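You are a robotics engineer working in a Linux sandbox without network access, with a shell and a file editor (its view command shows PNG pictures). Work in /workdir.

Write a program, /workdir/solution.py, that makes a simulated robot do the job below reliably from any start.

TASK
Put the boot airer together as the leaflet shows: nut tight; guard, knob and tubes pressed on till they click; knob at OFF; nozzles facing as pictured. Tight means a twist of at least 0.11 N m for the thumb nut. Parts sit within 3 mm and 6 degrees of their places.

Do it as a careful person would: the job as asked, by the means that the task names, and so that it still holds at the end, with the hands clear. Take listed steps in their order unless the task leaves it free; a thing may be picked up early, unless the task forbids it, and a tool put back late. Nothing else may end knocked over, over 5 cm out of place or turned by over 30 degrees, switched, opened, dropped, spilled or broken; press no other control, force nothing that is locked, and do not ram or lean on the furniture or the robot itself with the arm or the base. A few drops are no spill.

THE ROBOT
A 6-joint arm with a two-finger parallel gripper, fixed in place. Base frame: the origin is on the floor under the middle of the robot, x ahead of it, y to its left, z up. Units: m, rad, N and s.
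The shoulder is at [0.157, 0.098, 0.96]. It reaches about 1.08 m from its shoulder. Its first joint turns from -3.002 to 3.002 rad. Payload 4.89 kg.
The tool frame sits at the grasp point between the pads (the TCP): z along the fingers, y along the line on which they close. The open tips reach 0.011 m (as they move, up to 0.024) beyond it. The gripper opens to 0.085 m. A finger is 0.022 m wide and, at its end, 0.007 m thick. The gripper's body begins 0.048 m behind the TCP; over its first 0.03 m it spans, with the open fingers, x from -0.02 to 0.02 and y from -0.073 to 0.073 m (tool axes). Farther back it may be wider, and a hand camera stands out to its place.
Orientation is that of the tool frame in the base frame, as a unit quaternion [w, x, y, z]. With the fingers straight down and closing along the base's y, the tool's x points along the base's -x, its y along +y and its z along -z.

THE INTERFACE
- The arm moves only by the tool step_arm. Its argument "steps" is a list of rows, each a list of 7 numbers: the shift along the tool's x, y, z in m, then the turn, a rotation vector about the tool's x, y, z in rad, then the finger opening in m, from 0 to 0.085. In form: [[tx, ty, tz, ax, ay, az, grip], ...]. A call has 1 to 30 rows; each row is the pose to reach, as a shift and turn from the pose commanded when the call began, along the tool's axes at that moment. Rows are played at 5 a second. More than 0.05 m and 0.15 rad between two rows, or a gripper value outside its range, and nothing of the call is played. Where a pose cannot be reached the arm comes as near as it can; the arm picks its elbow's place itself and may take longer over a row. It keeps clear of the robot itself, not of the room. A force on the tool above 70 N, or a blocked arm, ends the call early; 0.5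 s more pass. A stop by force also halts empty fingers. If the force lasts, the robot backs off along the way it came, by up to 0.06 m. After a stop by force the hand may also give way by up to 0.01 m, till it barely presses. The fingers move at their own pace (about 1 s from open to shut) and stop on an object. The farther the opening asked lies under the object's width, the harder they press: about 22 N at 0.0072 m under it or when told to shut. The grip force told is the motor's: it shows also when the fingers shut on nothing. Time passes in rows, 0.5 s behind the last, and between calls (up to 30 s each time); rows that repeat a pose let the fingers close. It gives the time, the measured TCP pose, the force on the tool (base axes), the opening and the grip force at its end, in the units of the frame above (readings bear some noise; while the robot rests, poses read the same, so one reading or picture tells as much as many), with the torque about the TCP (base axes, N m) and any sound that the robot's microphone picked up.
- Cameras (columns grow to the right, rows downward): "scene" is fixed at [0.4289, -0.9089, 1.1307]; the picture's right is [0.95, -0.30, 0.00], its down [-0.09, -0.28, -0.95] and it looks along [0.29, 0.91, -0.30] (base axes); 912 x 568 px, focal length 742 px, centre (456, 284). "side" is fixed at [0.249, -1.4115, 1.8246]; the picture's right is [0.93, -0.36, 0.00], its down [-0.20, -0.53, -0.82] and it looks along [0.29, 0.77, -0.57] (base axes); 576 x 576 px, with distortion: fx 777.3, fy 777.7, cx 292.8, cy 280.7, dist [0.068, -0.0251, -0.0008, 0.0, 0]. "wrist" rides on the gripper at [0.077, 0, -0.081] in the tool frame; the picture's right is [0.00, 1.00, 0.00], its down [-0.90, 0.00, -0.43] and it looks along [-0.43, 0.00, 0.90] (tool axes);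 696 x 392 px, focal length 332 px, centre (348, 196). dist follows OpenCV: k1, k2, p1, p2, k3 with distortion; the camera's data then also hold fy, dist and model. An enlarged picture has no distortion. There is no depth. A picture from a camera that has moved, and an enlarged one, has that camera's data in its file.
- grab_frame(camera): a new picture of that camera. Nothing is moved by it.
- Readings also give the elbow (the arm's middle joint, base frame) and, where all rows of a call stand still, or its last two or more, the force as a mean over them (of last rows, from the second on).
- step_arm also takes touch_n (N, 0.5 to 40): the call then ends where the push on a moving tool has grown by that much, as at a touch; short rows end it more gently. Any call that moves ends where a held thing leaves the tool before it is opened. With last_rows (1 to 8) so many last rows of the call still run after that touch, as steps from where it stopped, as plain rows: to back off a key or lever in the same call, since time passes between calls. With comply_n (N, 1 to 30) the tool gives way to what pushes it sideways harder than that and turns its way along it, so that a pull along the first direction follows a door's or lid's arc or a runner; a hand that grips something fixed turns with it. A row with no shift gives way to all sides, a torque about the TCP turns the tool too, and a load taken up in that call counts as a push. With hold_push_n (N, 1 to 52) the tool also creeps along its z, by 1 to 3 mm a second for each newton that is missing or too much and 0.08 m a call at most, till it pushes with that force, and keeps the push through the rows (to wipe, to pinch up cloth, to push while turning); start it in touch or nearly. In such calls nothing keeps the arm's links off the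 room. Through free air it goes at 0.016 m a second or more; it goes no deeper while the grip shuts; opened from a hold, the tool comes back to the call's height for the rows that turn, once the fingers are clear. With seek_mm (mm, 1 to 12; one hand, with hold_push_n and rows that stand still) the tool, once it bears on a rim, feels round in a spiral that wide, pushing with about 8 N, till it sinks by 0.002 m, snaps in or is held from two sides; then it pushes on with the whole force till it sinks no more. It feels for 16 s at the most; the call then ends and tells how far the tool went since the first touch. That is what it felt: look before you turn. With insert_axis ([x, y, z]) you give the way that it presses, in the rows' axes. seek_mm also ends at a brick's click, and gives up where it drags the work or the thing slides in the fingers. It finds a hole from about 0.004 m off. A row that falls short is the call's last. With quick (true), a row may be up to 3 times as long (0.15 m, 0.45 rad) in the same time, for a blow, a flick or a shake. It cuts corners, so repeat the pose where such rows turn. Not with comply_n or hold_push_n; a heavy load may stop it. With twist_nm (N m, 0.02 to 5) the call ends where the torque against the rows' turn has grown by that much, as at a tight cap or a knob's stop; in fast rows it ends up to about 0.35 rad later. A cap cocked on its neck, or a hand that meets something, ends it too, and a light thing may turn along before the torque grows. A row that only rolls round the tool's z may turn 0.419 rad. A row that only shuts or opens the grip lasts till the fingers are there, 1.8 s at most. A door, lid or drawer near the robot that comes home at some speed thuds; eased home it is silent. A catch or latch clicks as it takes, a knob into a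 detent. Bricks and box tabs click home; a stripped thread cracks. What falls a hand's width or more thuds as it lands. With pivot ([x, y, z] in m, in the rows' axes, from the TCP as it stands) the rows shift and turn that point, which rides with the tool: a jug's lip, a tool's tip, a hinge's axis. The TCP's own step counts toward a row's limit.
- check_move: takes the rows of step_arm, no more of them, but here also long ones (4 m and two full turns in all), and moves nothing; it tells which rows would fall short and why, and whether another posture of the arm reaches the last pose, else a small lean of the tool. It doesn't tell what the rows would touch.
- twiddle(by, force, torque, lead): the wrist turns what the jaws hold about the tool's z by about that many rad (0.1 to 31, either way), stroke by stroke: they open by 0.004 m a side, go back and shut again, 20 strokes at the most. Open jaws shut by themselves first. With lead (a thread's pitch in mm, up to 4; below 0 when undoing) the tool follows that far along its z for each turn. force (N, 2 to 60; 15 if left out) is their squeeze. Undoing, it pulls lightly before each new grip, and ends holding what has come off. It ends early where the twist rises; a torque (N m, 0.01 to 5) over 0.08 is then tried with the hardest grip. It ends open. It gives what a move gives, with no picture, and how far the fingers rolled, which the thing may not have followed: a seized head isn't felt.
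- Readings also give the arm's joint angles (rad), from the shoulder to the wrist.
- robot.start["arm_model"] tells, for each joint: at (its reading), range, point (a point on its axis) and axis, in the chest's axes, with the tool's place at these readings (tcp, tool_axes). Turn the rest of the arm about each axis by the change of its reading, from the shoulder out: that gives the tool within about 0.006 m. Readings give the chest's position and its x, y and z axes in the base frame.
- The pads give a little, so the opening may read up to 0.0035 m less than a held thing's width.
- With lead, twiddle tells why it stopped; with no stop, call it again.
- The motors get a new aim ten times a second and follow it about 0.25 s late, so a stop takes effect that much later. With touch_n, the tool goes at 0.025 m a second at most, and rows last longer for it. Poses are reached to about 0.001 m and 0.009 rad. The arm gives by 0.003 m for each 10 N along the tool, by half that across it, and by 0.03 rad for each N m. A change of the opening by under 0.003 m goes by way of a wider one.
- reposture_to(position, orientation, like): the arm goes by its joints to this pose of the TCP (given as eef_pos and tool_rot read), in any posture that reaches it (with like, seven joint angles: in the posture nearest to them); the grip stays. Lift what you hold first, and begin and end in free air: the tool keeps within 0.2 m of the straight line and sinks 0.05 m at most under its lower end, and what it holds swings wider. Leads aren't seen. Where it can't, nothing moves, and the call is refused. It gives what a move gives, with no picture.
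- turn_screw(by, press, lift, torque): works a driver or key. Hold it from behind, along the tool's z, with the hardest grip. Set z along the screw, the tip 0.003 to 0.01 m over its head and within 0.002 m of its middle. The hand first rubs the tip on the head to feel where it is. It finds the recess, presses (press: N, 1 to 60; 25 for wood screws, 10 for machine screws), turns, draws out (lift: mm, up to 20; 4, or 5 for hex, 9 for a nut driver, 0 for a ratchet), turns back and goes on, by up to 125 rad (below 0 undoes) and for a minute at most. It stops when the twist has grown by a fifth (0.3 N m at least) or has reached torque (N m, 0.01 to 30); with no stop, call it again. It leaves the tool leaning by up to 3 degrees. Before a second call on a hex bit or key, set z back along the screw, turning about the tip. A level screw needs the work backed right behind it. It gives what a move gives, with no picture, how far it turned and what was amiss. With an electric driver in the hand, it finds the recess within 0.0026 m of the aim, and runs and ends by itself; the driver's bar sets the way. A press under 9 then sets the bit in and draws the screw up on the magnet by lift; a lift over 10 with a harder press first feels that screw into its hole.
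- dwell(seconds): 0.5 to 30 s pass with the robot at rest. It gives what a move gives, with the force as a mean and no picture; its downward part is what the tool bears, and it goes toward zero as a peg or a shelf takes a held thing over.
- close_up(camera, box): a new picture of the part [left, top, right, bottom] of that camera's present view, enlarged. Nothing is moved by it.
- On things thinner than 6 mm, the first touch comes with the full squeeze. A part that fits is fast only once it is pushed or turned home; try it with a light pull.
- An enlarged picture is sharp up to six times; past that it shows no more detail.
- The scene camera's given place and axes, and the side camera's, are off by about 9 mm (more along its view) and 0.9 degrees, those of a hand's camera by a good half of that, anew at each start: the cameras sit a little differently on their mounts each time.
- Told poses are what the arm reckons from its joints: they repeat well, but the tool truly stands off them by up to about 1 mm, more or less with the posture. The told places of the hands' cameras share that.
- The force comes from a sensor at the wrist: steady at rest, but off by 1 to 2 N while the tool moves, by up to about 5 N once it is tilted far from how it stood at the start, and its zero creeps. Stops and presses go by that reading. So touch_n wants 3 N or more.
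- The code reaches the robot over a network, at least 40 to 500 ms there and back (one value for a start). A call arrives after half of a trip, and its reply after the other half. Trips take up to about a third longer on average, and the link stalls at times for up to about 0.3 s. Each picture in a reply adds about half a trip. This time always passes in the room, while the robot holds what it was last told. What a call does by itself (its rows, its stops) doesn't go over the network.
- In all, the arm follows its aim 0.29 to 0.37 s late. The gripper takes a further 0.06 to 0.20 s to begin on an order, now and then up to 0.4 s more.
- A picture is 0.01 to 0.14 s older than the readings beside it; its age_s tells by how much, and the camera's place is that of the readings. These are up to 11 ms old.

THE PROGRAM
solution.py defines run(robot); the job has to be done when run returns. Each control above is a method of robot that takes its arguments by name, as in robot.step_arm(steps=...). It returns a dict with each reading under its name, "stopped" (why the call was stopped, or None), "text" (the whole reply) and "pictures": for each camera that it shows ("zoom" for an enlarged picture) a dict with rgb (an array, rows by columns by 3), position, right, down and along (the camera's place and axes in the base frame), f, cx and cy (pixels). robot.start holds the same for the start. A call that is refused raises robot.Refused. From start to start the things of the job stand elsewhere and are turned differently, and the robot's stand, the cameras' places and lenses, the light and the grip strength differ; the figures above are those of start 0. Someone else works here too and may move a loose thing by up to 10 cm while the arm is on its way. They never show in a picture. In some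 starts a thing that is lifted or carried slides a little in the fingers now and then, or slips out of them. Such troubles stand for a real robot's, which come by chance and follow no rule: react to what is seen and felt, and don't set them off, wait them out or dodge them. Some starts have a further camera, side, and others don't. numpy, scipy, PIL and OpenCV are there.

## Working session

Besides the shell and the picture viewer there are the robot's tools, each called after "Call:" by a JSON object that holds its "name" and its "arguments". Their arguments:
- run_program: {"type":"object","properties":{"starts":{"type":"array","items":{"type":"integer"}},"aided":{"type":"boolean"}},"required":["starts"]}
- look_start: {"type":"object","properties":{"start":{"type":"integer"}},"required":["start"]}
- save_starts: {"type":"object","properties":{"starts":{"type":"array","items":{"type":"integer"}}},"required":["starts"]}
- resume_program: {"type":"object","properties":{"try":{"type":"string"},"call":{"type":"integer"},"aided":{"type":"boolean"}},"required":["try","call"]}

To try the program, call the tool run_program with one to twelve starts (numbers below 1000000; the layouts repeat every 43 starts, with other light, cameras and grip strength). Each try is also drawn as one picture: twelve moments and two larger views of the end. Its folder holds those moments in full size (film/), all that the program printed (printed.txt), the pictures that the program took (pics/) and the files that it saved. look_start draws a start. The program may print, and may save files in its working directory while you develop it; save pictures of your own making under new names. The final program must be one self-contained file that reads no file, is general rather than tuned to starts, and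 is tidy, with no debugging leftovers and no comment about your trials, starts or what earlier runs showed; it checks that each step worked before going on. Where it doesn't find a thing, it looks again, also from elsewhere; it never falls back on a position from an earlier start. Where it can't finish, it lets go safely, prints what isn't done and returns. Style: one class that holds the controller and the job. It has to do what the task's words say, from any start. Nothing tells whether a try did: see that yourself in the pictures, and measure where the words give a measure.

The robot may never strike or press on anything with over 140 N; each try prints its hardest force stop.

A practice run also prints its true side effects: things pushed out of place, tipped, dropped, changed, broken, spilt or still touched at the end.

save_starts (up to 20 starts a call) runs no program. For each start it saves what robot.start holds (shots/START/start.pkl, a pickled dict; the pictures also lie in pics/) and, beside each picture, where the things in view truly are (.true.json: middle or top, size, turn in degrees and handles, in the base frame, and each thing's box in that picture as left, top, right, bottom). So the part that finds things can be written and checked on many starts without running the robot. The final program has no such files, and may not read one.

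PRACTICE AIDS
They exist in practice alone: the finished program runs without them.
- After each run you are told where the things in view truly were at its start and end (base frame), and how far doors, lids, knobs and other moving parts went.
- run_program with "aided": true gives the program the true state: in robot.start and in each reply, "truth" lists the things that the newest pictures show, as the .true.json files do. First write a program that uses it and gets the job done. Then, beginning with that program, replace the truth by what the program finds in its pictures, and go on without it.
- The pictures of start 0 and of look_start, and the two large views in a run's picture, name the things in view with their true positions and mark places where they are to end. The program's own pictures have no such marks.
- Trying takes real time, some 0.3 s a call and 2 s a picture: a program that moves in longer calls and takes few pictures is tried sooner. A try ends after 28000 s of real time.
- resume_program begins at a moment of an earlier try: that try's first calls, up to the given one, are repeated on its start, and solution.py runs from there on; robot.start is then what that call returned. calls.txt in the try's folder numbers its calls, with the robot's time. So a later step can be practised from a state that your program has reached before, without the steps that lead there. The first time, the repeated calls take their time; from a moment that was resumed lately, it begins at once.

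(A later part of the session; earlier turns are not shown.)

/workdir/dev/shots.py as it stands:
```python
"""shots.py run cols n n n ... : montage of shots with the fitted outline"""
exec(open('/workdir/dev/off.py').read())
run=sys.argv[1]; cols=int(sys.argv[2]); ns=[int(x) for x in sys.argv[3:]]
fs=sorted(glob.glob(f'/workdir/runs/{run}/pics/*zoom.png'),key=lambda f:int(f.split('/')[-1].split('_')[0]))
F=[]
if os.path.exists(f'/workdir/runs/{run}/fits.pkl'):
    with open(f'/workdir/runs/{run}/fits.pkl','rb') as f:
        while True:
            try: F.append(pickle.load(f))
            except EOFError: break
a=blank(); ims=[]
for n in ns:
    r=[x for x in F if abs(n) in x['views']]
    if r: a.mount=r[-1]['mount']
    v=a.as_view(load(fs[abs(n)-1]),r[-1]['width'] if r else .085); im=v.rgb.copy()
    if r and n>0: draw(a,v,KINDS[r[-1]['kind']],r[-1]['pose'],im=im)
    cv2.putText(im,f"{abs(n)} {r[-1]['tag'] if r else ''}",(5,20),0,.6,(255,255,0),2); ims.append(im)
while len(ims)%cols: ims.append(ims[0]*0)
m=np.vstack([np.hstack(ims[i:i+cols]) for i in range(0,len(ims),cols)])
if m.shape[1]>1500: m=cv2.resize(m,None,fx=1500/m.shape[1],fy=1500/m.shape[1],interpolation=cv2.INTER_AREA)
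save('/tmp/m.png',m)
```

Call:
{"name": "run_program", "arguments": {"starts": [49,51,20,21,22,23,24,25,26,27,28,29]}}

```text
start 49: the program ran to its end; ended at 1354 s after 546 calls; force stops 0; side effects: none; picture: runs/022_start49/film.png
truly, at the start (base frame, m): heater base middle [0.725, 0.185, 0.793], turned -90.0 degrees; fan wheel middle [0.59, 0.253, 0.759], turned 164.0 degrees; air filter middle [0.505, 0.122, 0.758], turned 23.0 degrees; seal ring middle [0.513, 0.495, 0.761], turned -90.0 degrees; boot nozzle middle [0.612, 0.654, 0.769], turned 40.0 degrees; drip collar middle [0.526, 0.605, 0.758], turned 2.0 degrees; seal ring middle [0.513, -0.125, 0.761], turned -90.0 degrees; boot nozzle middle [0.537, 0.044, 0.779], turned -76.0 degrees; drip collar middle [0.759, -0.207, 0.758], turned 75.0 degrees; seal ring middle [0.513, 0.42, 0.761], turned -90.0 degrees; mitten nozzle middle [0.656, 0.555, 0.789], turned 119.0 degrees; seal ring middle [0.513, -0.05, 0.761], turned -90.0 degrees; mitten nozzle middle [0.903, -0.186, 0.755], turned -85.0 degrees; thumb nut middle [0.697, 0.444, 0.755], turned -179.0 degrees; fan guard middle [0.478, 0.23, 0.775], turned -4.0 degrees; timer knob middle [0.83, -0.066, 0.759], turned -16.0 degrees
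truly, at the end (base frame, m): heater base middle [0.725, 0.185, 0.793], turned -90.0 degrees; fan wheel middle [0.684, 0.225, 0.819], turned -180.0 degrees; air filter middle [0.686, 0.225, 0.855], turned 53.0 degrees; seal ring middle [0.775, 0.123, 0.807], turned -121.0 degrees; boot nozzle middle [0.761, 0.123, 0.946], turned -90.0 degrees; drip collar middle [0.775, 0.124, 0.818], turned 3.0 degrees; seal ring middle [0.705, 0.058, 0.807], turned -85.0 degrees; boot nozzle middle [0.761, 0.248, 0.946], turned -90.0 degrees; drip collar middle [0.774, 0.247, 0.818], turned 75.0 degrees; seal ring middle [0.775, 0.248, 0.807], turned -91.0 degrees; mitten nozzle middle [0.705, 0.057, 0.911], turned 90.0 degrees; seal ring middle [0.705, 0.313, 0.807], turned -62.0 degrees; mitten nozzle middle [0.705, 0.313, 0.911], turned -90.0 degrees; thumb nut middle [0.685, 0.225, 0.834], turned -173.0 degrees; fan guard middle [0.685, 0.225, 0.829], turned -4.0 degrees; timer knob middle [0.679, 0.133, 0.813], turned -90.0 degrees
Trying again: a move ended early (stopped in row 9: the held thing left the tool; the commanded pose is now the measured one).
Trying again: a move ended early (stopped in row 13: the held thing left the tool; the commanded pose is now the measured one).
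Trying again: the seal ring slipped from the fingers.
The boot airer is assembled.

start 51: the program ran to its end; ended at 1185 s after 484 calls; force stops 0; side effects: none; picture: runs/022_start51/film.png
truly, at the start (base frame, m): heater base middle [0.826, 0.195, 0.793], turned -91.0 degrees; fan wheel middle [0.681, 0.332, 0.759], turned -91.0 degrees; air filter middle [0.688, 0.201, 0.758], turned -66.0 degrees; seal ring middle [0.618, 0.508, 0.761], turned -91.0 degrees; boot nozzle middle [0.877, 0.589, 0.779], turned -105.0 degrees; drip collar middle [0.646, 0.683, 0.748], turned 47.0 degrees; seal ring middle [0.61, -0.112, 0.761], turned -91.0 degrees; boot nozzle middle [0.675, -0.003, 0.779], turned 170.0 degrees; drip collar middle [0.692, -0.194, 0.758], turned -177.0 degrees; seal ring middle [0.617, 0.433, 0.761], turned -91.0 degrees; mitten nozzle middle [0.812, 0.446, 0.789], turned -36.0 degrees; seal ring middle [0.611, -0.037, 0.761], turned -91.0 degrees; mitten nozzle middle [0.793, -0.227, 0.789], turned -19.0 degrees; thumb nut middle [0.605, 0.373, 0.755], turned 83.0 degrees; fan guard middle [0.57, 0.274, 0.775], turned -60.0 degrees; timer knob middle [0.912, -0.051, 0.759], turned 109.0 degrees
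truly, at the end (base frame, m): heater base middle [0.826, 0.195, 0.793], turned -91.0 degrees; fan wheel middle [0.786, 0.235, 0.819], turned -91.0 degrees; air filter middle [0.787, 0.235, 0.855], turned -58.0 degrees; seal ring middle [0.808, 0.322, 0.807], turned 178.0 degrees; boot nozzle middle [0.863, 0.256, 0.946], turned -91.0 degrees; drip collar middle [0.875, 0.132, 0.818], turned -16.0 degrees; seal ring middle [0.875, 0.133, 0.807], turned -90.0 degrees; boot nozzle middle [0.861, 0.132, 0.946], turned -90.0 degrees; drip collar middle [0.877, 0.257, 0.818], turned -176.0 degrees; seal ring middle [0.805, 0.067, 0.807], turned -90.0 degrees; mitten nozzle middle [0.804, 0.067, 0.911], turned 89.0 degrees; seal ring middle [0.877, 0.256, 0.807], turned -121.0 degrees; mitten nozzle middle [0.808, 0.324, 0.911], turned 89.0 degrees; thumb nut middle [0.787, 0.235, 0.834], turned 91.0 degrees; fan guard middle [0.787, 0.235, 0.829], turned -59.0 degrees; timer knob middle [0.779, 0.143, 0.813], turned -90.0 degrees
Trying again: the seal ring clung to a finger.
The boot airer is assembled.

start 20: the program ran to its end; ended at 877 s after 420 calls; force stops 0; side effects: none; picture: runs/022_start20/film.png
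truly, at the start (base frame, m): heater base middle [0.725, 0.085, 0.793], turned -90.0 degrees; fan wheel middle [0.533, 0.046, 0.759], turned -152.0 degrees; air filter middle [0.497, -0.056, 0.758], turned -85.0 degrees; seal ring middle [0.513, 0.395, 0.761], turned -90.0 degrees; boot nozzle middle [0.573, 0.21, 0.779], turned 84.0 degrees; drip collar middle [0.582, 0.306, 0.758], turned 175.0 degrees; seal ring middle [0.513, -0.225, 0.761], turned -90.0 degrees; boot nozzle middle [0.721, -0.273, 0.779], turned -177.0 degrees; drip collar middle [0.509, -0.395, 0.748], turned 121.0 degrees; seal ring middle [0.513, 0.32, 0.761], turned -90.0 degrees; mitten nozzle middle [0.847, 0.422, 0.779], turned -173.0 degrees; seal ring middle [0.513, -0.15, 0.761], turned -90.0 degrees; mitten nozzle middle [0.646, -0.187, 0.789], turned -54.0 degrees; thumb nut middle [0.743, 0.28, 0.755], turned 13.0 degrees; fan guard middle [0.479, 0.197, 0.775], turned -175.0 degrees; timer knob middle [0.472, -0.293, 0.759], turned -152.0 degrees
truly, at the end (base frame, m): heater base middle [0.725, 0.085, 0.793], turned -90.0 degrees; fan wheel middle [0.684, 0.125, 0.819], turned -135.0 degrees; air filter middle [0.685, 0.125, 0.855], turned -85.0 degrees; seal ring middle [0.704, 0.213, 0.807], turned -88.0 degrees; boot nozzle middle [0.761, 0.023, 0.946], turned -90.0 degrees; drip collar middle [0.775, 0.147, 0.818], turned 169.0 degrees; seal ring middle [0.774, 0.147, 0.807], turned -90.0 degrees; boot nozzle middle [0.761, 0.147, 0.946], turned -90.0 degrees; drip collar middle [0.775, 0.023, 0.818], turned -167.0 degrees; seal ring middle [0.705, -0.042, 0.807], turned -90.0 degrees; mitten nozzle middle [0.705, 0.213, 0.911], turned -90.0 degrees; seal ring middle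 [0.775, 0.024, 0.807], turned -91.0 degrees; mitten nozzle middle [0.705, -0.042, 0.911], turned 90.0 degrees; thumb nut middle [0.685, 0.125, 0.834], turned 69.0 degrees; fan guard middle [0.685, 0.125, 0.829], turned -175.0 degrees; timer knob middle [0.679, 0.033, 0.813], turned -90.0 degrees
Trying again: the thumb nut is not where it was.
The boot airer is assembled.

start 21: the program ran to its end; ended at 855 s after 426 calls; force stops 0; side effects: none; picture: runs/022_start21/film.png
truly, at the start (base frame, m): heater base middle [0.725, -0.015, 0.793], turned -90.0 degrees; fan wheel middle [0.492, 0.401, 0.759], turned -76.0 degrees; air filter middle [0.572, -0.074, 0.758], turned 168.0 degrees; seal ring middle [0.513, 0.295, 0.761], turned -90.0 degrees; boot nozzle middle [0.659, 0.291, 0.779], turned -74.0 degrees; drip collar middle [0.62, 0.383, 0.758], turned -96.0 degrees; seal ring middle [0.513, -0.325, 0.761], turned -90.0 degrees; boot nozzle middle [0.549, -0.406, 0.779], turned -97.0 degrees; drip collar middle [0.76, -0.246, 0.758], turned 97.0 degrees; seal ring middle [0.513, 0.22, 0.761], turned -90.0 degrees; mitten nozzle middle [0.465, 0.003, 0.789], turned 91.0 degrees; seal ring middle [0.513, -0.25, 0.761], turned -90.0 degrees; mitten nozzle middle [0.62, -0.406, 0.789], turned -94.0 degrees; thumb nut middle [0.488, 0.076, 0.755], turned -57.0 degrees; fan guard middle [0.501, -0.163, 0.775], turned -33.0 degrees; timer knob middle [0.586, -0.14, 0.759], turned 63.0 degrees
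truly, at the end (base frame, m): heater base middle [0.725, -0.015, 0.793], turned -90.0 degrees; fan wheel middle [0.685, 0.025, 0.819], turned -90.0 degrees; air filter middle [0.685, 0.025, 0.855], turned 167.0 degrees; seal ring middle [0.705, 0.114, 0.807], turned -88.0 degrees; boot nozzle middle [0.761, -0.077, 0.946], turned -90.0 degrees; drip collar middle [0.775, 0.047, 0.818], turned -94.0 degrees; seal ring middle [0.775, -0.077, 0.807], turned -89.0 degrees; boot nozzle middle [0.761, 0.047, 0.946], turned -90.0 degrees; drip collar middle [0.774, -0.077, 0.818], turned 103.0 degrees; seal ring middle [0.705, -0.143, 0.807], turned -90.0 degrees; mitten nozzle middle [0.705, -0.143, 0.911], turned -90.0 degrees; seal ring middle [0.775, 0.047, 0.807], turned -85.0 degrees; mitten nozzle middle [0.705, 0.113, 0.911], turned -90.0 degrees; thumb nut middle [0.685, 0.025, 0.834], turned -60.0 degrees; fan guard middle [0.685, 0.025, 0.829], turned -33.0 degrees; timer knob middle [0.679, -0.067, 0.813], turned -90.0 degrees
The boot airer is assembled.

start 22: the program ran to its end; ended at 1731 s after 638 calls; force stops 0; side effects: none; picture: runs/022_start22/film.png
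truly, at the start (base frame, m): heater base middle [0.675, 0.023, 0.793], turned -89.0 degrees; fan wheel middle [0.529, 0.129, 0.759], turned 68.0 degrees; air filter middle [0.423, -0.143, 0.758], turned 70.0 degrees; seal ring middle [0.456, 0.328, 0.761], turned -89.0 degrees; boot nozzle middle [0.509, 0.409, 0.779], turned 17.0 degrees; drip collar middle [0.609, 0.468, 0.758], turned -45.0 degrees; seal ring middle [0.469, -0.292, 0.761], turned -89.0 degrees; boot nozzle middle [0.925, -0.28, 0.769], turned -133.0 degrees; drip collar middle [0.446, -0.43, 0.758], turned 119.0 degrees; seal ring middle [0.458, 0.253, 0.761], turned -89.0 degrees; mitten nozzle middle [0.466, 0.51, 0.779], turned -178.0 degrees; seal ring middle [0.468, -0.217, 0.761], turned -89.0 degrees; mitten nozzle middle [0.545, -0.455, 0.779], turned -127.0 degrees; thumb nut middle [0.665, 0.221, 0.755], turned -81.0 degrees; fan guard middle [0.434, 0.052, 0.775], turned 177.0 degrees; timer knob middle [0.5, -0.15, 0.759], turned -143.0 degrees
truly, at the end (base frame, m): heater base middle [0.675, 0.023, 0.793], turned -89.0 degrees; fan wheel middle [0.633, 0.062, 0.819], turned 92.0 degrees; air filter middle [0.634, 0.062, 0.855], turned 70.0 degrees; seal ring middle [0.458, 0.333, 0.761], turned -96.0 degrees; boot nozzle middle [0.509, 0.409, 0.779], turned 17.0 degrees; drip collar middle [0.609, 0.468, 0.758], turned -45.0 degrees; seal ring middle [0.468, -0.296, 0.761], turned -88.0 degrees; boot nozzle middle [0.925, -0.28, 0.769], turned -133.0 degrees; drip collar middle [0.446, -0.43, 0.758], turned 119.0 degrees; seal ring middle [0.455, 0.257, 0.761], turned -89.0 degrees; mitten nozzle middle [0.466, 0.51, 0.779], turned -178.0 degrees; seal ring middle [0.463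, -0.189, 0.757], turned -87.0 degrees; mitten nozzle middle [0.545, -0.455, 0.779], turned -127.0 degrees; fan guard middle [0.634, 0.062, 0.829], turned 177.0 degrees; timer knob middle [0.63, -0.03, 0.813], turned -89.0 degrees; long tube middle [0.438, 0.405, 0.812], turned 134.0 degrees
Trying again: the seal ring was missed.
Trying again: the seal ring was missed.
Trying again: the seal ring was missed.
Trying again: the seal ring was missed.
Trying again: the seal ring was missed.
Trying again: the seal ring was missed.
Trying again: the seal ring was missed.
Trying again: no way was found to take the seal ring.
Trying again: no way was found to take the seal ring.
Trying again: no way was found to take the seal ring.
Trying again: the seal ring was missed.
Trying again: the seal ring was missed.
Trying again: the seal ring was missed.
Trying again: no way was found to take the seal ring.
Trying again: the seal ring was missed.
Trying again: the seal ring was missed.
Trying again: the seal ring was missed.
Trying again: the seal ring was missed.
Trying again: no way was found to take the seal ring.
Stopped: the seal ring could not be fitted.
Not fitted: 4 seal ring, 2 short tube, 2 long tube, 2 drip collar, 2 mitten nozzle, 2 boot nozzle.

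start 23: the program ran to its end; ended at 837 s after 379 calls; force stops 0; side effects: none; picture: runs/022_start23/film.png
truly, at the start (base frame, m): heater base middle [0.775, 0.135, 0.793], turned -90.0 degrees; fan wheel middle [0.726, 0.51, 0.759], turned 1.0 degrees; air filter middle [0.629, 0.025, 0.758], turned 152.0 degrees; seal ring middle [0.563, 0.445, 0.761], turned -90.0 degrees; boot nozzle middle [0.664, 0.343, 0.779], turned -126.0 degrees; drip collar middle [0.677, 0.603, 0.754], turned 26.0 degrees; seal ring middle [0.563, -0.175, 0.761], turned -90.0 degrees; boot nozzle middle [0.636, -0.259, 0.779], turned -96.0 degrees; drip collar middle [0.798, -0.287, 0.758], turned -115.0 degrees; seal ring middle [0.563, 0.37, 0.761], turned -90.0 degrees; mitten nozzle middle [0.834, 0.537, 0.789], turned -99.0 degrees; seal ring middle [0.563, -0.1, 0.761], turned -90.0 degrees; mitten nozzle middle [0.942, -0.145, 0.755], turned 109.0 degrees; thumb nut middle [0.742, 0.369, 0.755], turned 85.0 degrees; fan guard middle [0.571, 0.231, 0.775], turned -143.0 degrees; timer knob middle [0.537, 0.058, 0.759], turned 174.0 degrees
truly, at the end (base frame, m): heater base middle [0.775, 0.135, 0.793], turned -90.0 degrees; fan wheel middle [0.735, 0.175, 0.819], turned -45.0 degrees; air filter middle [0.736, 0.176, 0.855], turned 152.0 degrees; seal ring middle [0.755, 0.008, 0.807], turned -31.0 degrees; boot nozzle middle [0.811, 0.073, 0.946], turned -90.0 degrees; drip collar middle [0.825, 0.074, 0.818], turned 121.0 degrees; seal ring middle [0.755, 0.263, 0.807], turned -90.0 degrees; boot nozzle middle [0.811, 0.197, 0.946], turned -90.0 degrees; drip collar middle [0.825, 0.198, 0.818], turned -113.0 degrees; seal ring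 middle [0.825, 0.197, 0.807], turned -91.0 degrees; mitten nozzle middle [0.755, 0.007, 0.911], turned -90.0 degrees; seal ring middle [0.825, 0.073, 0.807], turned -90.0 degrees; mitten nozzle middle [0.755, 0.263, 0.911], turned 91.0 degrees; thumb nut middle [0.735, 0.175, 0.834], turned 91.0 degrees; fan guard middle [0.735, 0.175, 0.829], turned -143.0 degrees; timer knob middle [0.729, 0.083, 0.813], turned -90.0 degrees
The boot airer is assembled.

start 24: the program ran to its end; ended at 879 s after 397 calls; force stops 0; side effects: bd head1 is still touched; picture: runs/022_start24/film.png
truly, at the start (base frame, m): heater base middle [0.775, 0.035, 0.793], turned -90.0 degrees; fan wheel middle [0.515, 0.17, 0.759], turned 138.0 degrees; air filter middle [0.634, -0.02, 0.758], turned -22.0 degrees; seal ring middle [0.563, 0.345, 0.761], turned -90.0 degrees; boot nozzle middle [0.634, 0.062, 0.779], turned 111.0 degrees; drip collar middle [0.624, 0.483, 0.758], turned 127.0 degrees; seal ring middle [0.563, -0.275, 0.761], turned -90.0 degrees; boot nozzle middle [0.635, -0.101, 0.779], turned 62.0 degrees; drip collar middle [0.877, -0.35, 0.758], turned -154.0 degrees; seal ring middle [0.563, 0.27, 0.761], turned -90.0 degrees; mitten nozzle middle [0.775, 0.391, 0.789], turned -47.0 degrees; seal ring middle [0.563, -0.2, 0.761], turned -90.0 degrees; mitten nozzle middle [0.688, -0.2, 0.789], turned -90.0 degrees; thumb nut middle [0.503, 0.012, 0.751], turned -9.0 degrees; fan guard middle [0.614, 0.151, 0.775], turned 166.0 degrees; timer knob middle [0.507, -0.108, 0.757], turned 63.0 degrees
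truly, at the end (base frame, m): heater base middle [0.775, 0.035, 0.793], turned -90.0 degrees; fan wheel middle [0.734, 0.075, 0.819], turned 135.0 degrees; air filter middle [0.735, 0.075, 0.855], turned -67.0 degrees; seal ring middle [0.754, 0.164, 0.807], turned -88.0 degrees; boot nozzle middle [0.634, 0.062, 0.779], turned 111.0 degrees; drip collar middle [0.824, -0.027, 0.818], turned 122.0 degrees; seal ring middle [0.824, 0.097, 0.807], turned -90.0 degrees; boot nozzle middle [0.811, -0.026, 0.979], turned -90.0 degrees; drip collar middle [0.825, 0.097, 0.818], turned -155.0 degrees; seal ring middle [0.754, -0.092, 0.807], turned -150.0 degrees; mitten nozzle middle [0.755, 0.163, 0.911], turned -90.0 degrees; seal ring middle [0.824, -0.026, 0.807], turned -90.0 degrees; mitten nozzle middle [0.755, -0.093, 0.911], turned 89.0 degrees; thumb nut middle [0.735, 0.075, 0.834], turned -2.0 degrees; fan guard middle [0.735, 0.075, 0.829], turned 166.0 degrees; timer knob middle [0.729, -0.017, 0.813], turned -90.0 degrees
Trying again: the boot nozzle would not go on.
Trying again: there is no clear way for the arm.
Trying again: there is no clear way for the arm.
Trying again: there is no clear way for the arm.
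Trying again: there is no clear way for the arm.
Trying again: there is no clear way for the arm.
Trying again: there is no clear way for the arm.
Trying again: there is no clear way for the arm.
Trying again: there is no clear way for the arm.
Trying again: there is no clear way for the arm.
Trying again: there is no clear way for the arm.
Trying again: there is no clear way for the arm.
Trying again: there is no clear way for the arm.
Trying again: there is no clear way for the arm.
Stopped: the boot nozzle could not be fitted.
While withdrawing: there is no clear way for the arm.
While withdrawing: there is no clear way for the arm.
While withdrawing: there is no clear way for the arm.
Not fitted: 2 boot nozzle.

start 25: the program ran to its end; ended at 798 s after 387 calls; force stops 0; side effects: none; picture: runs/022_start25/film.png
truly, at the start (base frame, m): heater base middle [0.776, 0.139, 0.793], turned -90.0 degrees; fan wheel middle [0.635, 0.067, 0.759], turned 102.0 degrees; air filter middle [0.637, -0.106, 0.758], turned -65.0 degrees; seal ring middle [0.565, 0.45, 0.761], turned -90.0 degrees; boot nozzle middle [0.839, 0.379, 0.779], turned -22.0 degrees; drip collar middle [0.577, 0.602, 0.755], turned -5.0 degrees; seal ring middle [0.563, -0.17, 0.761], turned -90.0 degrees; boot nozzle middle [0.821, -0.252, 0.779], turned 148.0 degrees; drip collar middle [0.575, -0.023, 0.758], turned 96.0 degrees; seal ring middle [0.565, 0.375, 0.761], turned -90.0 degrees; mitten nozzle middle [0.53, 0.187, 0.789], turned 150.0 degrees; seal ring middle [0.563, -0.095, 0.761], turned -90.0 degrees; mitten nozzle middle [0.697, -0.247, 0.789], turned 104.0 degrees; thumb nut middle [0.518, 0.339, 0.755], turned 91.0 degrees; fan guard middle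 [0.522, 0.085, 0.775], turned -100.0 degrees; timer knob middle [0.613, 0.218, 0.759], turned -169.0 degrees
truly, at the end (base frame, m): heater base middle [0.776, 0.139, 0.793], turned -90.0 degrees; fan wheel middle [0.735, 0.179, 0.819], turned 90.0 degrees; air filter middle [0.736, 0.18, 0.855], turned -65.0 degrees; seal ring middle [0.755, 0.012, 0.807], turned -144.0 degrees; boot nozzle middle [0.812, 0.201, 0.946], turned -90.0 degrees; drip collar middle [0.825, 0.078, 0.818], turned 80.0 degrees; seal ring middle [0.825, 0.077, 0.807], turned -90.0 degrees; boot nozzle middle [0.812, 0.078, 0.946], turned -90.0 degrees; drip collar middle [0.826, 0.201, 0.818], turned 97.0 degrees; seal ring middle [0.826, 0.202, 0.807], turned -90.0 degrees; mitten nozzle middle [0.756, 0.268, 0.911], turned -91.0 degrees; seal ring middle [0.756, 0.268, 0.807], turned -89.0 degrees; mitten nozzle middle [0.756, 0.012, 0.911], turned -91.0 degrees; thumb nut middle [0.736, 0.18, 0.834], turned 97.0 degrees; fan guard middle [0.736, 0.18, 0.829], turned -101.0 degrees; timer knob middle [0.729, 0.088, 0.813], turned -91.0 degrees
The boot airer is assembled.

start 26: the program ran to its end; ended at 957 s after 439 calls; force stops 0; side effects: none; picture: runs/022_start26/film.png
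truly, at the start (base frame, m): heater base middle [0.671, 0.033, 0.793], turned -90.0 degrees; fan wheel middle [0.525, 0.168, 0.759], turned -90.0 degrees; air filter middle [0.654, 0.267, 0.758], turned 169.0 degrees; seal ring middle [0.46, 0.343, 0.761], turned -90.0 degrees; boot nozzle middle [0.576, 0.306, 0.779], turned 87.0 degrees; drip collar middle [0.49, 0.481, 0.758], turned -113.0 degrees; seal ring middle [0.459, -0.277, 0.761], turned -90.0 degrees; boot nozzle middle [0.729, -0.203, 0.779], turned -116.0 degrees; drip collar middle [0.528, -0.153, 0.758], turned 100.0 degrees; seal ring middle [0.46, 0.268, 0.761], turned -90.0 degrees; mitten nozzle middle [0.68, 0.405, 0.789], turned 177.0 degrees; seal ring middle [0.459, -0.202, 0.761], turned -90.0 degrees; mitten nozzle middle [0.513, -0.444, 0.779], turned 124.0 degrees; thumb nut middle [0.452, 0.392, 0.755], turned 11.0 degrees; fan guard middle [0.459, 0.074, 0.775], turned 2.0 degrees; timer knob middle [0.45, -0.109, 0.759], turned -115.0 degrees
truly, at the end (base frame, m): heater base middle [0.671, 0.033, 0.793], turned -90.0 degrees; fan wheel middle [0.631, 0.073, 0.819], turned -90.0 degrees; air filter middle [0.632, 0.072, 0.855], turned 169.0 degrees; seal ring middle [0.721, 0.096, 0.807], turned -91.0 degrees; boot nozzle middle [0.707, -0.029, 0.946], turned -90.0 degrees; drip collar middle [0.721, -0.029, 0.818], turned -104.0 degrees; seal ring middle [0.651, -0.095, 0.807], turned 179.0 degrees; boot nozzle middle [0.708, 0.095, 0.946], turned -90.0 degrees; drip collar middle [0.722, 0.095, 0.818], turned 108.0 degrees; seal ring middle [0.721, -0.029, 0.807], turned -90.0 degrees; mitten nozzle middle [0.651, 0.161, 0.911], turned -90.0 degrees; seal ring middle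 [0.651, 0.161, 0.807], turned -89.0 degrees; mitten nozzle middle [0.651, -0.094, 0.911], turned -90.0 degrees; thumb nut middle [0.631, 0.073, 0.834], turned 74.0 degrees; fan guard middle [0.631, 0.073, 0.829], turned 2.0 degrees; timer knob middle [0.625, -0.019, 0.813], turned -91.0 degrees
The boot airer is assembled.

start 27: the program ran to its end; ended at 1024 s after 562 calls; force stops 0; side effects: none; picture: runs/022_start27/film.png
truly, at the start (base frame, m): heater base middle [0.625, 0.035, 0.793], turned -90.0 degrees; fan wheel middle [0.479, 0.088, 0.759], turned 1.0 degrees; air filter middle [0.417, -0.054, 0.758], turned -22.0 degrees; seal ring middle [0.413, 0.345, 0.761], turned -90.0 degrees; boot nozzle middle [0.547, 0.467, 0.779], turned -21.0 degrees; drip collar middle [0.661, 0.387, 0.758], turned -123.0 degrees; seal ring middle [0.413, -0.275, 0.761], turned -90.0 degrees; boot nozzle middle [0.535, -0.377, 0.779], turned -69.0 degrees; drip collar middle [0.431, -0.439, 0.753], turned 14.0 degrees; seal ring middle [0.413, 0.27, 0.761], turned -90.0 degrees; mitten nozzle middle [0.438, 0.427, 0.789], turned 145.0 degrees; seal ring middle [0.413, -0.2, 0.761], turned -90.0 degrees; mitten nozzle middle [0.719, -0.254, 0.789], turned -9.0 degrees; thumb nut middle [0.422, -0.129, 0.755], turned -64.0 degrees; fan guard middle [0.397, 0.077, 0.775], turned 47.0 degrees; timer knob middle [0.355, -0.271, 0.756], turned 166.0 degrees
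truly, at the end (base frame, m): heater base middle [0.633, 0.035, 0.793], turned -92.0 degrees; fan wheel middle [0.595, 0.077, 0.819], turned -92.0 degrees; air filter middle [0.594, 0.077, 0.855], turned -23.0 degrees; seal ring middle [0.68, -0.028, 0.807], turned -90.0 degrees; boot nozzle middle [0.667, -0.028, 0.946], turned -92.0 degrees; drip collar middle [0.685, 0.096, 0.818], turned -72.0 degrees; seal ring middle [0.608, -0.092, 0.807], turned -91.0 degrees; boot nozzle middle [0.671, 0.096, 0.946], turned -92.0 degrees; drip collar middle [0.681, -0.027, 0.818], turned -75.0 degrees; seal ring middle [0.685, 0.096, 0.807], turned -93.0 degrees; mitten nozzle middle [0.608, -0.092, 0.911], turned -92.0 degrees; seal ring middle [0.617, 0.164, 0.807], turned -122.0 degrees; mitten nozzle middle [0.617, 0.164, 0.911], turned 88.0 degrees; thumb nut middle [0.594, 0.077, 0.834], turned -61.0 degrees; fan guard middle [0.594, 0.077, 0.829], turned 45.0 degrees; timer knob middle [0.585, -0.015, 0.813], turned -91.0 degrees
Trying again: the fan wheel would not go on.
Trying again: the fan wheel is not on its seat.
The boot airer is assembled.

start 28: the program ran to its end; ended at 834 s after 427 calls; force stops 0; side effects: none; picture: runs/022_start28/film.png
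truly, at the start (base frame, m): heater base middle [0.775, -0.015, 0.793], turned -90.0 degrees; fan wheel middle [0.626, 0.137, 0.759], turned -136.0 degrees; air filter middle [0.634, -0.141, 0.758], turned -149.0 degrees; seal ring middle [0.563, 0.295, 0.761], turned -90.0 degrees; boot nozzle middle [0.709, 0.249, 0.779], turned 38.0 degrees; drip collar middle [0.527, 0.44, 0.756], turned 109.0 degrees; seal ring middle [0.563, -0.325, 0.761], turned -90.0 degrees; boot nozzle middle [0.685, -0.418, 0.779], turned 47.0 degrees; drip collar middle [0.735, -0.281, 0.758], turned 2.0 degrees; seal ring middle [0.563, 0.22, 0.761], turned -90.0 degrees; mitten nozzle middle [0.659, 0.396, 0.789], turned 86.0 degrees; seal ring middle [0.563, -0.25, 0.761], turned -90.0 degrees; mitten nozzle middle [0.858, -0.257, 0.789], turned -82.0 degrees; thumb nut middle [0.559, 0.053, 0.755], turned 75.0 degrees; fan guard middle [0.635, 0.036, 0.775], turned 0.0 degrees; timer knob middle [0.797, -0.225, 0.759], turned -166.0 degrees
truly, at the end (base frame, m): heater base middle [0.775, -0.014, 0.793], turned -90.0 degrees; fan wheel middle [0.735, 0.026, 0.819], turned -135.0 degrees; air filter middle [0.735, 0.025, 0.855], turned -149.0 degrees; seal ring middle [0.754, 0.114, 0.807], turned -88.0 degrees; boot nozzle middle [0.811, 0.048, 0.946], turned -90.0 degrees; drip collar middle [0.825, -0.077, 0.818], turned -179.0 degrees; seal ring middle [0.755, -0.142, 0.807], turned -90.0 degrees; boot nozzle middle [0.81, -0.077, 0.946], turned -90.0 degrees; drip collar middle [0.824, 0.047, 0.818], turned 4.0 degrees; seal ring middle [0.824, -0.076, 0.807], turned -90.0 degrees; mitten nozzle middle [0.754, -0.143, 0.911], turned -90.0 degrees; seal ring middle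 [0.824, 0.048, 0.807], turned -87.0 degrees; mitten nozzle middle [0.755, 0.113, 0.911], turned -90.0 degrees; thumb nut middle [0.735, 0.026, 0.834], turned 73.0 degrees; fan guard middle [0.735, 0.026, 0.829], turned 0.0 degrees; timer knob middle [0.729, -0.066, 0.813], turned -90.0 degrees
Trying again: the fan wheel is not where it was.
The boot airer is assembled.

start 29: the program ran to its end; ended at 1016 s after 554 calls; force stops 0; side effects: none; picture: runs/022_start29/film.png
truly, at the start (base frame, m): heater base middle [0.775, 0.035, 0.793], turned -90.0 degrees; fan wheel middle [0.523, 0.104, 0.759], turned 74.0 degrees; air filter middle [0.611, -0.132, 0.758], turned 100.0 degrees; seal ring middle [0.563, 0.345, 0.761], turned -90.0 degrees; boot nozzle middle [0.717, 0.463, 0.779], turned -50.0 degrees; drip collar middle [0.54, 0.432, 0.758], turned 152.0 degrees; seal ring middle [0.563, -0.275, 0.761], turned -90.0 degrees; boot nozzle middle [0.58, -0.47, 0.757], turned -141.0 degrees; drip collar middle [0.861, -0.315, 0.758], turned 83.0 degrees; seal ring middle [0.563, 0.27, 0.761], turned -90.0 degrees; mitten nozzle middle [0.877, 0.308, 0.789], turned -3.0 degrees; seal ring middle [0.563, -0.2, 0.761], turned -90.0 degrees; mitten nozzle middle [0.624, -0.357, 0.789], turned -2.0 degrees; thumb nut middle [0.626, 0.333, 0.755], turned 131.0 degrees; fan guard middle [0.587, -0.034, 0.775], turned -5.0 degrees; timer knob middle [0.505, -0.058, 0.756], turned -111.0 degrees
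truly, at the end (base frame, m): heater base middle [0.775, 0.035, 0.793], turned -90.0 degrees; fan wheel middle [0.735, 0.075, 0.819], turned 90.0 degrees; air filter middle [0.735, 0.076, 0.855], turned 100.0 degrees; seal ring middle [0.755, -0.092, 0.807], turned -90.0 degrees; boot nozzle middle [0.811, 0.097, 0.946], turned -90.0 degrees; drip collar middle [0.824, 0.097, 0.818], turned 137.0 degrees; seal ring middle [0.825, 0.098, 0.807], turned -90.0 degrees; boot nozzle middle [0.811, -0.027, 0.946], turned -90.0 degrees; drip collar middle [0.824, -0.027, 0.818], turned 74.0 degrees; seal ring middle [0.755, 0.164, 0.807], turned -89.0 degrees; mitten nozzle middle [0.755, -0.093, 0.911], turned 90.0 degrees; seal ring middle [0.825, -0.027, 0.807], turned -90.0 degrees; mitten nozzle middle [0.755, 0.163, 0.911], turned 90.0 degrees; thumb nut middle [0.735, 0.075, 0.834], turned 139.0 degrees; fan guard middle [0.735, 0.075, 0.829], turned -4.0 degrees; timer knob middle [0.729, -0.017, 0.813], turned -90.0 degrees
Trying again: the drip collar would not go on.
The boot airer is assembled.
```

```bash
cd /workdir; cat dev/lg.sh; bash dev/lg.sh runs/022_start22 | cut -c1-150 | sed -n 1,75p
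```

```text
#!/bin/bash
# usage: lg.sh run_dir  -> compact log
grep -v -E " twiddle | found (long|short|boot|mitten|drip|air|fan|timer|thumb)" $1/log.txt | sed 's/the force on the tool changed by as much as was asked; the commanded pose now lies on the row.s line, as far along as the tool got/touch/; s/; the commanded pose is now the measured one//' | cut -c1-220
52 #16 found seal ring 0.87 [-212.1 -310.0 8.5 | 1.4 3.2 0.0]
52 #16 found seal ring 0.88 [-212.0 -235.1 8.6 | 3.8 1.4 -0.0]
52 #16 found seal ring 0.86 [-212.0 234.7 8.3 | -1.4 -0.3 0.0]
52 #16 found seal ring 0.89 [-212.0 309.6 8.2 | -1.3 1.4 0.0]
52 #16 base [674.7 21.7 749.8 | 0.0 -0.0 1.2] mount [-1.6 0.3 -14.7 | 0.5 0.1 0.1] True
52 #16 plan fan wheel 0.1 (0, 315.0, 0, 61) ((-40, 40), 45)
81 #17   inspect 0.97 [0.1 -0.6 -2.2 | 0.6 0.1 0.3] [-143.5 108.3 -2.2 | 0.6 0.2 22.1]
81 #17 plan fan wheel 0.1 (0, 315.0, 0, 61) ((-40, 40), 45)
83 #18   inspect 0.97 [-0.1 0.5 -1.4 | 0.6 0.3 -0.1] [-143.7 108.6 -1.4 | 0.5 0.4 22.1]
90 #18   grip [-0.9 0.5 0.4 | -0.2 -0.1 0.0] 0.0476 41.0 [0.5, -0.4, 0.2]
95 #19   hold 0.83 [-0.4 0.4 1.2 | -0.3 -0.2 3.5] 0.0476
101 #19     stopped in row 7: touch None [0.5, -0.3, -0.3]
101 #19   lower 5 True [-39.4 39.9 76.9 | -0.1 -0.5 45.5] 0.0476
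103 #19   lower 12 False [-39.4 40.1 58.1 | -0.1 0.0 45.3] 0.0476
107 #20   seated 0.96 [0.1 -0.4 -1.5 | -0.2 -0.7 0.2]
107 #20 plan thumb nut 0.4 (0, 285.0, 0, 38) ((-40, 40), 75)
111 #21   inspect 0.84 [0.2 0.3 -0.1 | 0.3 -1.4 0.0] [-5.6 198.1 -0.1 | 0.3 -1.4 0.0]
111 #21 plan thumb nut 0.4 (0, 285.0, 0, 38) ((-40, 40), 75)
113 #22   inspect 0.89 [-0.3 -0.4 -0.9 | 0.4 -0.1 0.0] [-6.0 197.7 -0.9 | 0.4 -0.1 0.0]
119 #22   grip [-0.1 0.1 0.3 | 0.3 0.3 -0.0] 0.0248 35.8 [0.4, -0.4, 0.8]
126 #23   hold 0.84 [0.6 0.2 -0.1 | -0.2 0.6 -0.0] 0.0248
131 #23     stopped in row 4: touch None [-0.2, -1.1, -0.1]
131 #23   lower 5 True [-40.3 39.7 85.4 | 0.1 -0.1 75.1] 0.0248
213 #23   twiddled [-39.4 39.8 108.8 | 176.6 31.9 -0.8] None 18.5
278 #23   twiddled [-39.7 39.3 106.9 | 176.4 32.9 -0.8] None 15.708
302 #23     the twist at the wrist rose to the torque asked for None [-0.3, -0.2, 0.6]
302 #23   twiddled [-38.9 39.8 107.2 | 34.5 -175.9 0.5] the twist at the wrist rose to the torque asked for 0.873
303 #24   seated 0.89 [0.3 -0.1 -0.0 | -0.5 -0.8 -0.0]
303 #24 plan fan guard 0.0 (0, 0.0, 0, 74) ((-40, 40), 0)
306 #25   inspect 0.92 [0.1 -0.5 -1.2 | -0.4 -0.2 0.0] [-239.9 33.4 -1.2 | -0.4 -0.2 0.0]
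306 #25 plan fan guard 0.0 (0, 0.0, 0, 74) ((-40, 40), 0)
308 #26   inspect 0.94 [0.1 0.1 -1.0 | -0.1 -0.4 0.0] [-239.9 33.7 -1.0 | -0.1 -0.4 0.0]
315 #26   grip [-0.4 0.3 0.0 | -0.3 -0.1 -0.2] 0.0596 40.8 [0.4, -0.2, 0.2]
321 #27   hold 0.8 [0.4 0.2 0.8 | 0.1 -0.9 0.0] 0.0596
328 #27     stopped in row 15: touch snap [0.9, 0.0, 0.7]
328 #27   lower 5 True [-40.2 40.0 53.4 | 0.2 -0.2 -0.1] 0.0596
331 #28   seated 0.76 [0.1 -0.1 -1.0 | 0.0 -0.4 -0.0]
331 #28 plan timer knob 0.6 (0, 33.75, 0, 48) ((-46, -52), 0)
334 #29   inspect 0.79 [0.0 0.0 -0.8 | 0.0 -0.2 0.0] [-177.8 -169.2 -0.8 | -0.1 -0.2 -54.3]
334 #29 plan timer knob 0.6 (0, 33.75, 0, 48) ((-46, -52), 0)
336 #30   inspect 0.81 [0.2 0.0 -0.9 | 0.3 -0.3 0.2] [-177.7 -169.3 -0.9 | 0.1 -0.4 -54.2]
343 #30   grip [0.4 -0.3 -0.3 | 0.3 -0.0 0.0] 0.0332 40.9 [-0.4, -0.7, 0.4]
349 #31   hold 0.9 [-0.6 0.8 1.2 | -0.5 -0.3 -0.2] 0.0332
354 #31     stopped in row 5: touch None [-0.1, 0.5, 1.0]
354 #31   lower 5 True [-45.6 -52.5 62.4 | 0.2 0.4 -0.3] 0.0332
356 #31     stopped in row 4: touch None [-1.1, 0.7, -0.7]
356 #31   lower 12 True [-45.8 -52.4 61.7 | 0.2 0.4 -0.3] 0.0332
357 #32   hold 0.9 [-0.3 -0.1 0.1 | 0.0 -0.0 0.0] 0.0332
362 #32     stopped in row 6: touch None [-0.4, 0.2, -0.4]
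362 #32   lower 5 True [-45.8 -51.9 61.6 | 0.1 0.1 -0.3] 0.0332
364 #32     stopped in row 5: touch snap [-0.4, -1.3, 0.2]
364 #32   lower 12 True [-46.0 -51.8 53.5 | 0.0 -0.2 -0.3] 0.0332
368 #33   seated 0.98 [0.2 -0.0 -0.1 | 0.3 -0.3 -0.4]
368 #33 plan air filter 0.5 (0, 0.0, 0, 66) ((-40, 40), 0)
371 #34   inspect 0.79 [-0.5 0.3 0.5 | 0.2 0.2 0.0] [-255.4 -159.8 0.5 | 0.2 0.2 0.0]
371 #34 plan air filter 0.5 (0, 0.0, 0, 66) ((-40, 40), 0)
373 #35   inspect 0.79 [0.4 -0.4 -0.3 | -0.1 -0.1 0.0] [-255.0 -160.2 -0.3 | -0.1 -0.1 0.0]
380 #35   grip [-0.5 -0.3 -0.3 | 0.1 -0.1 -0.2] 0.0524 41.0 [-0.7, -0.2, 3.0]
386 #36   hold 0.79 [0.5 -0.5 0.6 | -0.2 0.2 0.0] 0.0524
391 #36     stopped in row 7: touch None [-0.1, -0.4, 1.0]
391 #36   lower 5 True [-40.0 39.6 96.6 | -0.0 -0.2 0.2] 0.0524
394 #37   seated 0.92 [-0.4 0.0 0.2 | -0.1 0.4 -0.0]
394 #37 plan seal ring 0.2 (0, 330.0, 0, 20) ((-20, -128), 30)
401 #38   inspect 0.99 [0.2 0.0 -0.5 | -0.1 -0.1 0.0] [-211.8 309.7 7.5 | -0.1 -0.1 0.0]
401 #38 plan seal ring 0.2 (0, 330.0, 0, 20) ((-20, -128), 30)
403 #39   inspect 0.99 [-0.0 0.1 -0.6 | -0.5 -0.1 -0.0] [-211.8 309.8 7.4 | -0.5 -0.1 0.0]
409 #39   grip [-0.6 0.4 -1.8 | 0.1 0.1 0.1] 0.0 32.0 [0.4, 0.0, 5.3]
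413 #39 SETBACK the seal ring was missed
451 #49 base 0.6 [-0.2 0.2 0.0 | 0.0 0.0 0.0]
451 #49 found seal ring 0.9 [-212.0 -234.7 8.1 | 0.8 -0.7 -0.0]
451 #49 found seal ring 0.9 [-212.1 -309.7 8.3 | 1.9 -0.5 -0.0]
451 #49 found seal ring 0.91 [-212.1 234.6 8.2 | 0.6 0.7 -0.0]
451 #49 found seal ring 0.93 [-212.1 310.0 7.9 | 0.3 0.0 -0.0]
451 #49 plan seal ring 0.7 (0, 330.0, 0, 20) ((-20, -128), 30)
476 #50   inspect 0.98 [0.1 -0.1 -0.6 | -0.0 -0.1 0.0] [-211.9 309.8 7.4 | -0.0 -0.1 0.0]
```

```bash
cd /workdir; export OMP_NUM_THREADS=1; bash dev/lg.sh runs/022_start22 | grep -v "found seal\| base " | cut -c1-150 | sed -n 66,150p | grep -v inspect; echo; for f in runs/02[012]*/log.txt; do grep -A6 "plan seal" $f | grep " grip " | awk -v f=$f '{printf "%s/%s/%s ", $6,$11,$12} END{print f}'; done | cut -c1-150; python3 dev/shots.py 022_start22 3 38 39 -39 50 51 -51
```

```text
476 #50 plan seal ring 0.7 (0, 330.0, 0, 20) ((-20, -128), 30)
484 #51   grip [0.1 0.4 -0.5 | 0.1 0.3 -0.4] 0.0044 0.0 [-0.1, -0.4, 0.4]
487 #51 SETBACK the seal ring was missed
522 #61 plan seal ring 1.1 (0, 90.0, 0, 20) ((-20, -128), 270)
543 #62 plan seal ring 1.1 (0, 90.0, 0, 20) ((-20, -128), 270)
551 #63   grip [0.0 0.5 -0.2 | -0.3 0.1 -0.3] 0.0044 0.2 [0.0, -1.1, -0.1]
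554 #63 SETBACK the seal ring was missed
586 #73 plan seal ring 1.9 (0, 330.0, 0, 20) ((-20, -128), 30)
610 #74 plan seal ring 1.9 (0, 330.0, 0, 20) ((-20, -128), 30)
617 #75   grip [-0.7 -0.2 -0.2 | -0.1 -0.1 0.1] 0.0048 0.1 [0.3, -0.6, 0.2]
620 #75 SETBACK the seal ring was missed
658 #85 plan seal ring 1.3 (0, 330.0, 0, 20) ((-20, -128), 30)
684 #86 plan seal ring 1.3 (0, 330.0, 0, 20) ((-20, -128), 30)
692 #87   grip [0.3 0.1 0.1 | 0.4 -0.2 0.1] 0.0028 0.1 [0.3, -1.3, 0.1]
695 #87 SETBACK the seal ring was missed
733 #97 plan seal ring 1.2 (0, 150.0, 0, 20) ((-20, -128), 210)
761 #98 plan seal ring 1.2 (0, 150.0, 0, 20) ((-20, -128), 210)
769 #99   grip [-0.3 0.3 0.2 | 0.2 -0.1 -0.1] 0.0036 0.1 [0.2, -1.0, 0.0]
772 #99 SETBACK the seal ring was missed
808 #109 plan seal ring 0.6 (0, 60.0, 0, 20) ((-20, -128), 300)
844 #110 plan seal ring 0.6 (0, 60.0, 0, 20) ((-20, -128), 300)
852 #111   grip [-0.0 0.1 -0.2 | 0.1 0.2 0.3] 0.004 0.1 [0.5, -0.9, -0.3]
855 #111 SETBACK the seal ring was missed
887 #121 plan seal ring 1.6 (0, 330.0, 0, 20) ((-20, -128), 30)
922 #122 SETBACK no way was found to take the seal ring
960 #132 plan seal ring 0.7 (0, 270.0, 0, 20) ((-20, -128), 90)
996 #133 SETBACK no way was found to take the seal ring
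1034 #143 plan seal ring 0.9 (0, 300.0, 0, 20) ((-20, -128), 60)
1060 #144 SETBACK no way was found to take the seal ring
1100 #154 plan seal ring 2.7 (0, 240.0, 0, 20) ((-20, -128), 120)
1136 #155 plan seal ring 2.7 (0, 240.0, 0, 20) ((-20, -128), 120)
1145 #156   grip [-0.3 -0.4 -0.5 | 0.2 -0.3 -0.3] 0.0048 0.0 [1.1, -0.5, -0.3]
1148 #156 SETBACK the seal ring was missed
1180 #166 plan seal ring 0.2 (0, 330.0, 0, 20) ((-20, -128), 30)
1215 #167 plan seal ring 0.2 (0, 330.0, 0, 20) ((-20, -128), 30)
1223 #168   grip [-0.1 0.9 -2.0 | -0.3 -0.3 -0.4] 0.0 12.8 [-0.2, 1.2, 5.9]
1227 #168 SETBACK the seal ring was missed
1258 #178 plan seal ring 1.2 (0, 330.0, 0, 20) ((-20, -128), 30)
1287 #179 plan seal ring 1.2 (0, 330.0, 0, 20) ((-20, -128), 30)
1296 #180   grip [0.0 -0.2 -1.7 | 0.0 0.3 -0.1] 0.0 32.1 [0.2, -0.1, 3.9]
1299 #180 SETBACK the seal ring was missed
1330 #190 plan seal ring 0.8 (0, 30.0, 0, 20) ((-20, -128), 330)
1356 #191 SETBACK no way was found to take the seal ring
1395 #201 plan seal ring 4.3 (0, 240.0, 0, 20) ((-20, -128), 120)
1423 #202 plan seal ring 4.3 (0, 240.0, 0, 20) ((-20, -128), 120)
1431 #203   grip [0.6 1.0 -1.8 | -0.3 0.2 -0.2] 0.0036 0.2 [0.1, -0.2, 5.1]
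1435 #203 SETBACK the seal ring was missed
1466 #213 plan seal ring 0.8 (0, 210.0, 0, 20) ((-20, -128), 150)
1495 #214 plan seal ring 0.8 (0, 210.0, 0, 20) ((-20, -128), 150)
1503 #215   grip [-0.4 0.6 -1.5 | 0.1 0.0 0.1] 0.0036 0.0 [-0.3, -2.2, 3.5]
1506 #215 SETBACK the seal ring was missed
1540 #225 plan seal ring 1.9 (0, 270.0, 0, 20) ((-20, -128), 90)
1567 #226 plan seal ring 1.9 (0, 270.0, 0, 20) ((-20, -128), 90)
1575 #227     stopped in row 2: the held thing left the tool None [0.1, -0.6, 0.3]
1575 #227   grip [0.3 0.8 0.2 | -0.1 -0.1 0.3] 0.004 0.1 [0.1, -0.6, 0.3]
1578 #227 SETBACK the seal ring was missed
1609 #237 plan seal ring 1.4 (0, 180.0, 0, 20) ((-20, -128), 180)

0.1/0.0119/22.5 0.3/0.0115/22.4 0.6/0.0115/22.4 0.5/0.0115/26.6 runs/020_start1/log.txt
0.3/0.012/18.9 -0.1/0.012/20.6 0.1/0.0115/20.0 -0.4/0.012/20.8 runs/020_start45/log.txt
0.4/0.0117/33.1 -0.4/0.0117/35.7 -0.1/0.0117/35.7 0.4/0.0117/28.5 runs/020_start46/log.txt
-0.8/0.012/18.8 0.2/0.012/17.3 -0.0/0.012/15.8 0.4/0.012/15.2 runs/020_start47/log.txt
-0.2/0.0115/26.0 -0.2/0.0115/28.9 -0.0/0.0115/28.6 -1.3/0.0275/4.5 0.1/0.0115/28.7 runs/020_start5/log.txt
-0.7/0.0116/23.5 -0.0/0.0116/19.2 0.5/0.0116/19.6 0.5/0.0119/19.0 runs/020_start54/log.txt
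0.6/0.0115/32.8 -0.7/0.0115/36.2 0.0/0.0115/36.6 0.4/0.0115/34.8 runs/020_start55/log.txt
-0.3/0.0035/0.1 -0.3/0.0116/30.3 0.6/0.0116/28.7 0.1/0.0116/27.7 0.0/0.0383/39.1 0.4/0.0383/38.6 -0.0/0.0383/38.9 -0.0/0.0116/24.9 runs/020_start57/lo
-0.4/0.0115/28.5 -0.1/0.0115/28.2 -0.2/0.0115/28.3 0.1/0.0115/28.1 runs/020_start58/log.txt
0.2/0.0115/24.3 0.4/0.0115/26.1 -0.1/0.0115/26.9 -0.8/0.0272/3.2 0.4/0.0115/27.5 runs/020_start59/log.txt
0.4/0.0121/16.8 0.3/0.0121/14.6 -0.2/0.0121/13.5 -0.3/0.0121/15.3 runs/020_start60/log.txt
-0.1/0.0121/17.3 0.6/0.0121/16.6 -0.0/0.0121/16.5 1.1/0.0121/16.6 runs/020_start8/log.txt
-0.3/0.0121/17.1 -0.3/0.0121/17.8 0.6/0.0121/16.7 0.3/0.0121/18.1 runs/021_start43/log.txt
0.2/0.012/19.0 -0.3/0.012/17.0 -0.5/0.012/16.6 0.0/0.012/15.3 runs/021_start44/log.txt
-0.7/0.012/15.2 -0.3/0.012/16.2 0.1/0.012/16.8 -1.1/0.0276/5.7 -0.3/0.012/17.6 runs/021_start48/log.txt
runs/021_start49/log.txt
runs/021_start50/log.txt
0.4/0.0115/34.6 -0.6/0.0115/37.4 -0.4/0.0115/36.0 -0.8/0.0115/35.9 runs/021_start51/log.txt
-0.4/0.012/17.5 -0.1/0.012/18.1 -0.3/0.012/17.9 0.7/0.012/18.4 runs/021_start52/log.txt
-0.1/0.0115/41.1 0.3/0.0115/40.5 0.3/0.0115/35.7 -0.1/0.0115/34.7 runs/021_start53/log.txt
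-0.3/0.0116/18.4 0.2/0.0119/17.2 -0.1/0.0119/17.4 -0.0/0.0119/16.8 runs/021_start56/log.txt
0.1/0.0115/29.1 0.3/0.0115/24.6 -0.2/0.0115/30.3 -0.3/0.0115/28.5 runs/021_start61/log.txt
0.1/0.012/17.8 0.0/0.012/14.8 -0.5/0.012/15.7 -0.5/0.012/14.9 runs/021_start62/log.txt
runs/021_start90/log.txt
-0.1/0.0122/19.6 -0.1/0.0122/17.7 -0.2/0.0118/18.5 -0.4/0.0122/18.2 runs/022_start20/log.txt
0.2/0.0115/26.6 -0.0/0.0115/27.4 0.2/0.0115/27.0 0.6/0.0115/26.7 runs/022_start21/log.txt
-1.8/0.0/32.0 -0.5/0.0044/0.0 -0.2/0.0044/0.2 -0.2/0.0048/0.1 0.1/0.0028/0.1 0.2/0.0036/0.1 -0.2/0.004/0.1 -0.5/0.0048/0.0 -2.0/0.0/12.8 -1.7/0.0/32.1
-0.1/0.0117/21.0 -0.0/0.012/19.7 -0.2/0.012/19.6 -0.2/0.012/18.9 runs/022_start23/log.txt
0.3/0.0117/29.6 -0.3/0.0117/25.8 -0.2/0.0117/27.4 0.1/0.0117/26.5 runs/022_start24/log.txt
0.4/0.0116/21.2 0.2/0.0116/20.5 0.4/0.0116/21.2 -0.4/0.0116/22.2 runs/022_start25/log.txt
-0.0/0.0116/21.6 0.1/0.0116/23.0 -0.1/0.0116/23.8 0.1/0.0116/22.7 runs/022_start26/log.txt
-0.4/0.0115/21.2 -0.4/0.0115/22.0 0.3/0.0115/26.4 -0.4/0.0115/22.3 runs/022_start27/log.txt
-0.2/0.0119/21.9 0.0/0.0119/18.5 0.5/0.0119/16.8 0.7/0.0119/17.9 runs/022_start28/log.txt
0.2/0.0116/22.5 0.5/0.0119/20.3 0.4/0.0119/19.4 0.1/0.0116/20.6 runs/022_start29/log.txt
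0.1/0.0117/22.5 -0.1/0.0117/18.8 -0.4/0.0117/19.6 0.0/0.012/19.4 -0.3/0.0117/24.3 0.2/0.0117/19.5 -0.8/0.0273/3.0 -0.5/0.0117/19.3 runs/022_start49/lo
-0.1/0.0115/36.9 -0.5/0.0115/37.4 -0.5/0.0115/30.4 0.0/0.0115/36.3 0.2/0.0115/36.0 runs/022_start51/log.txt
```

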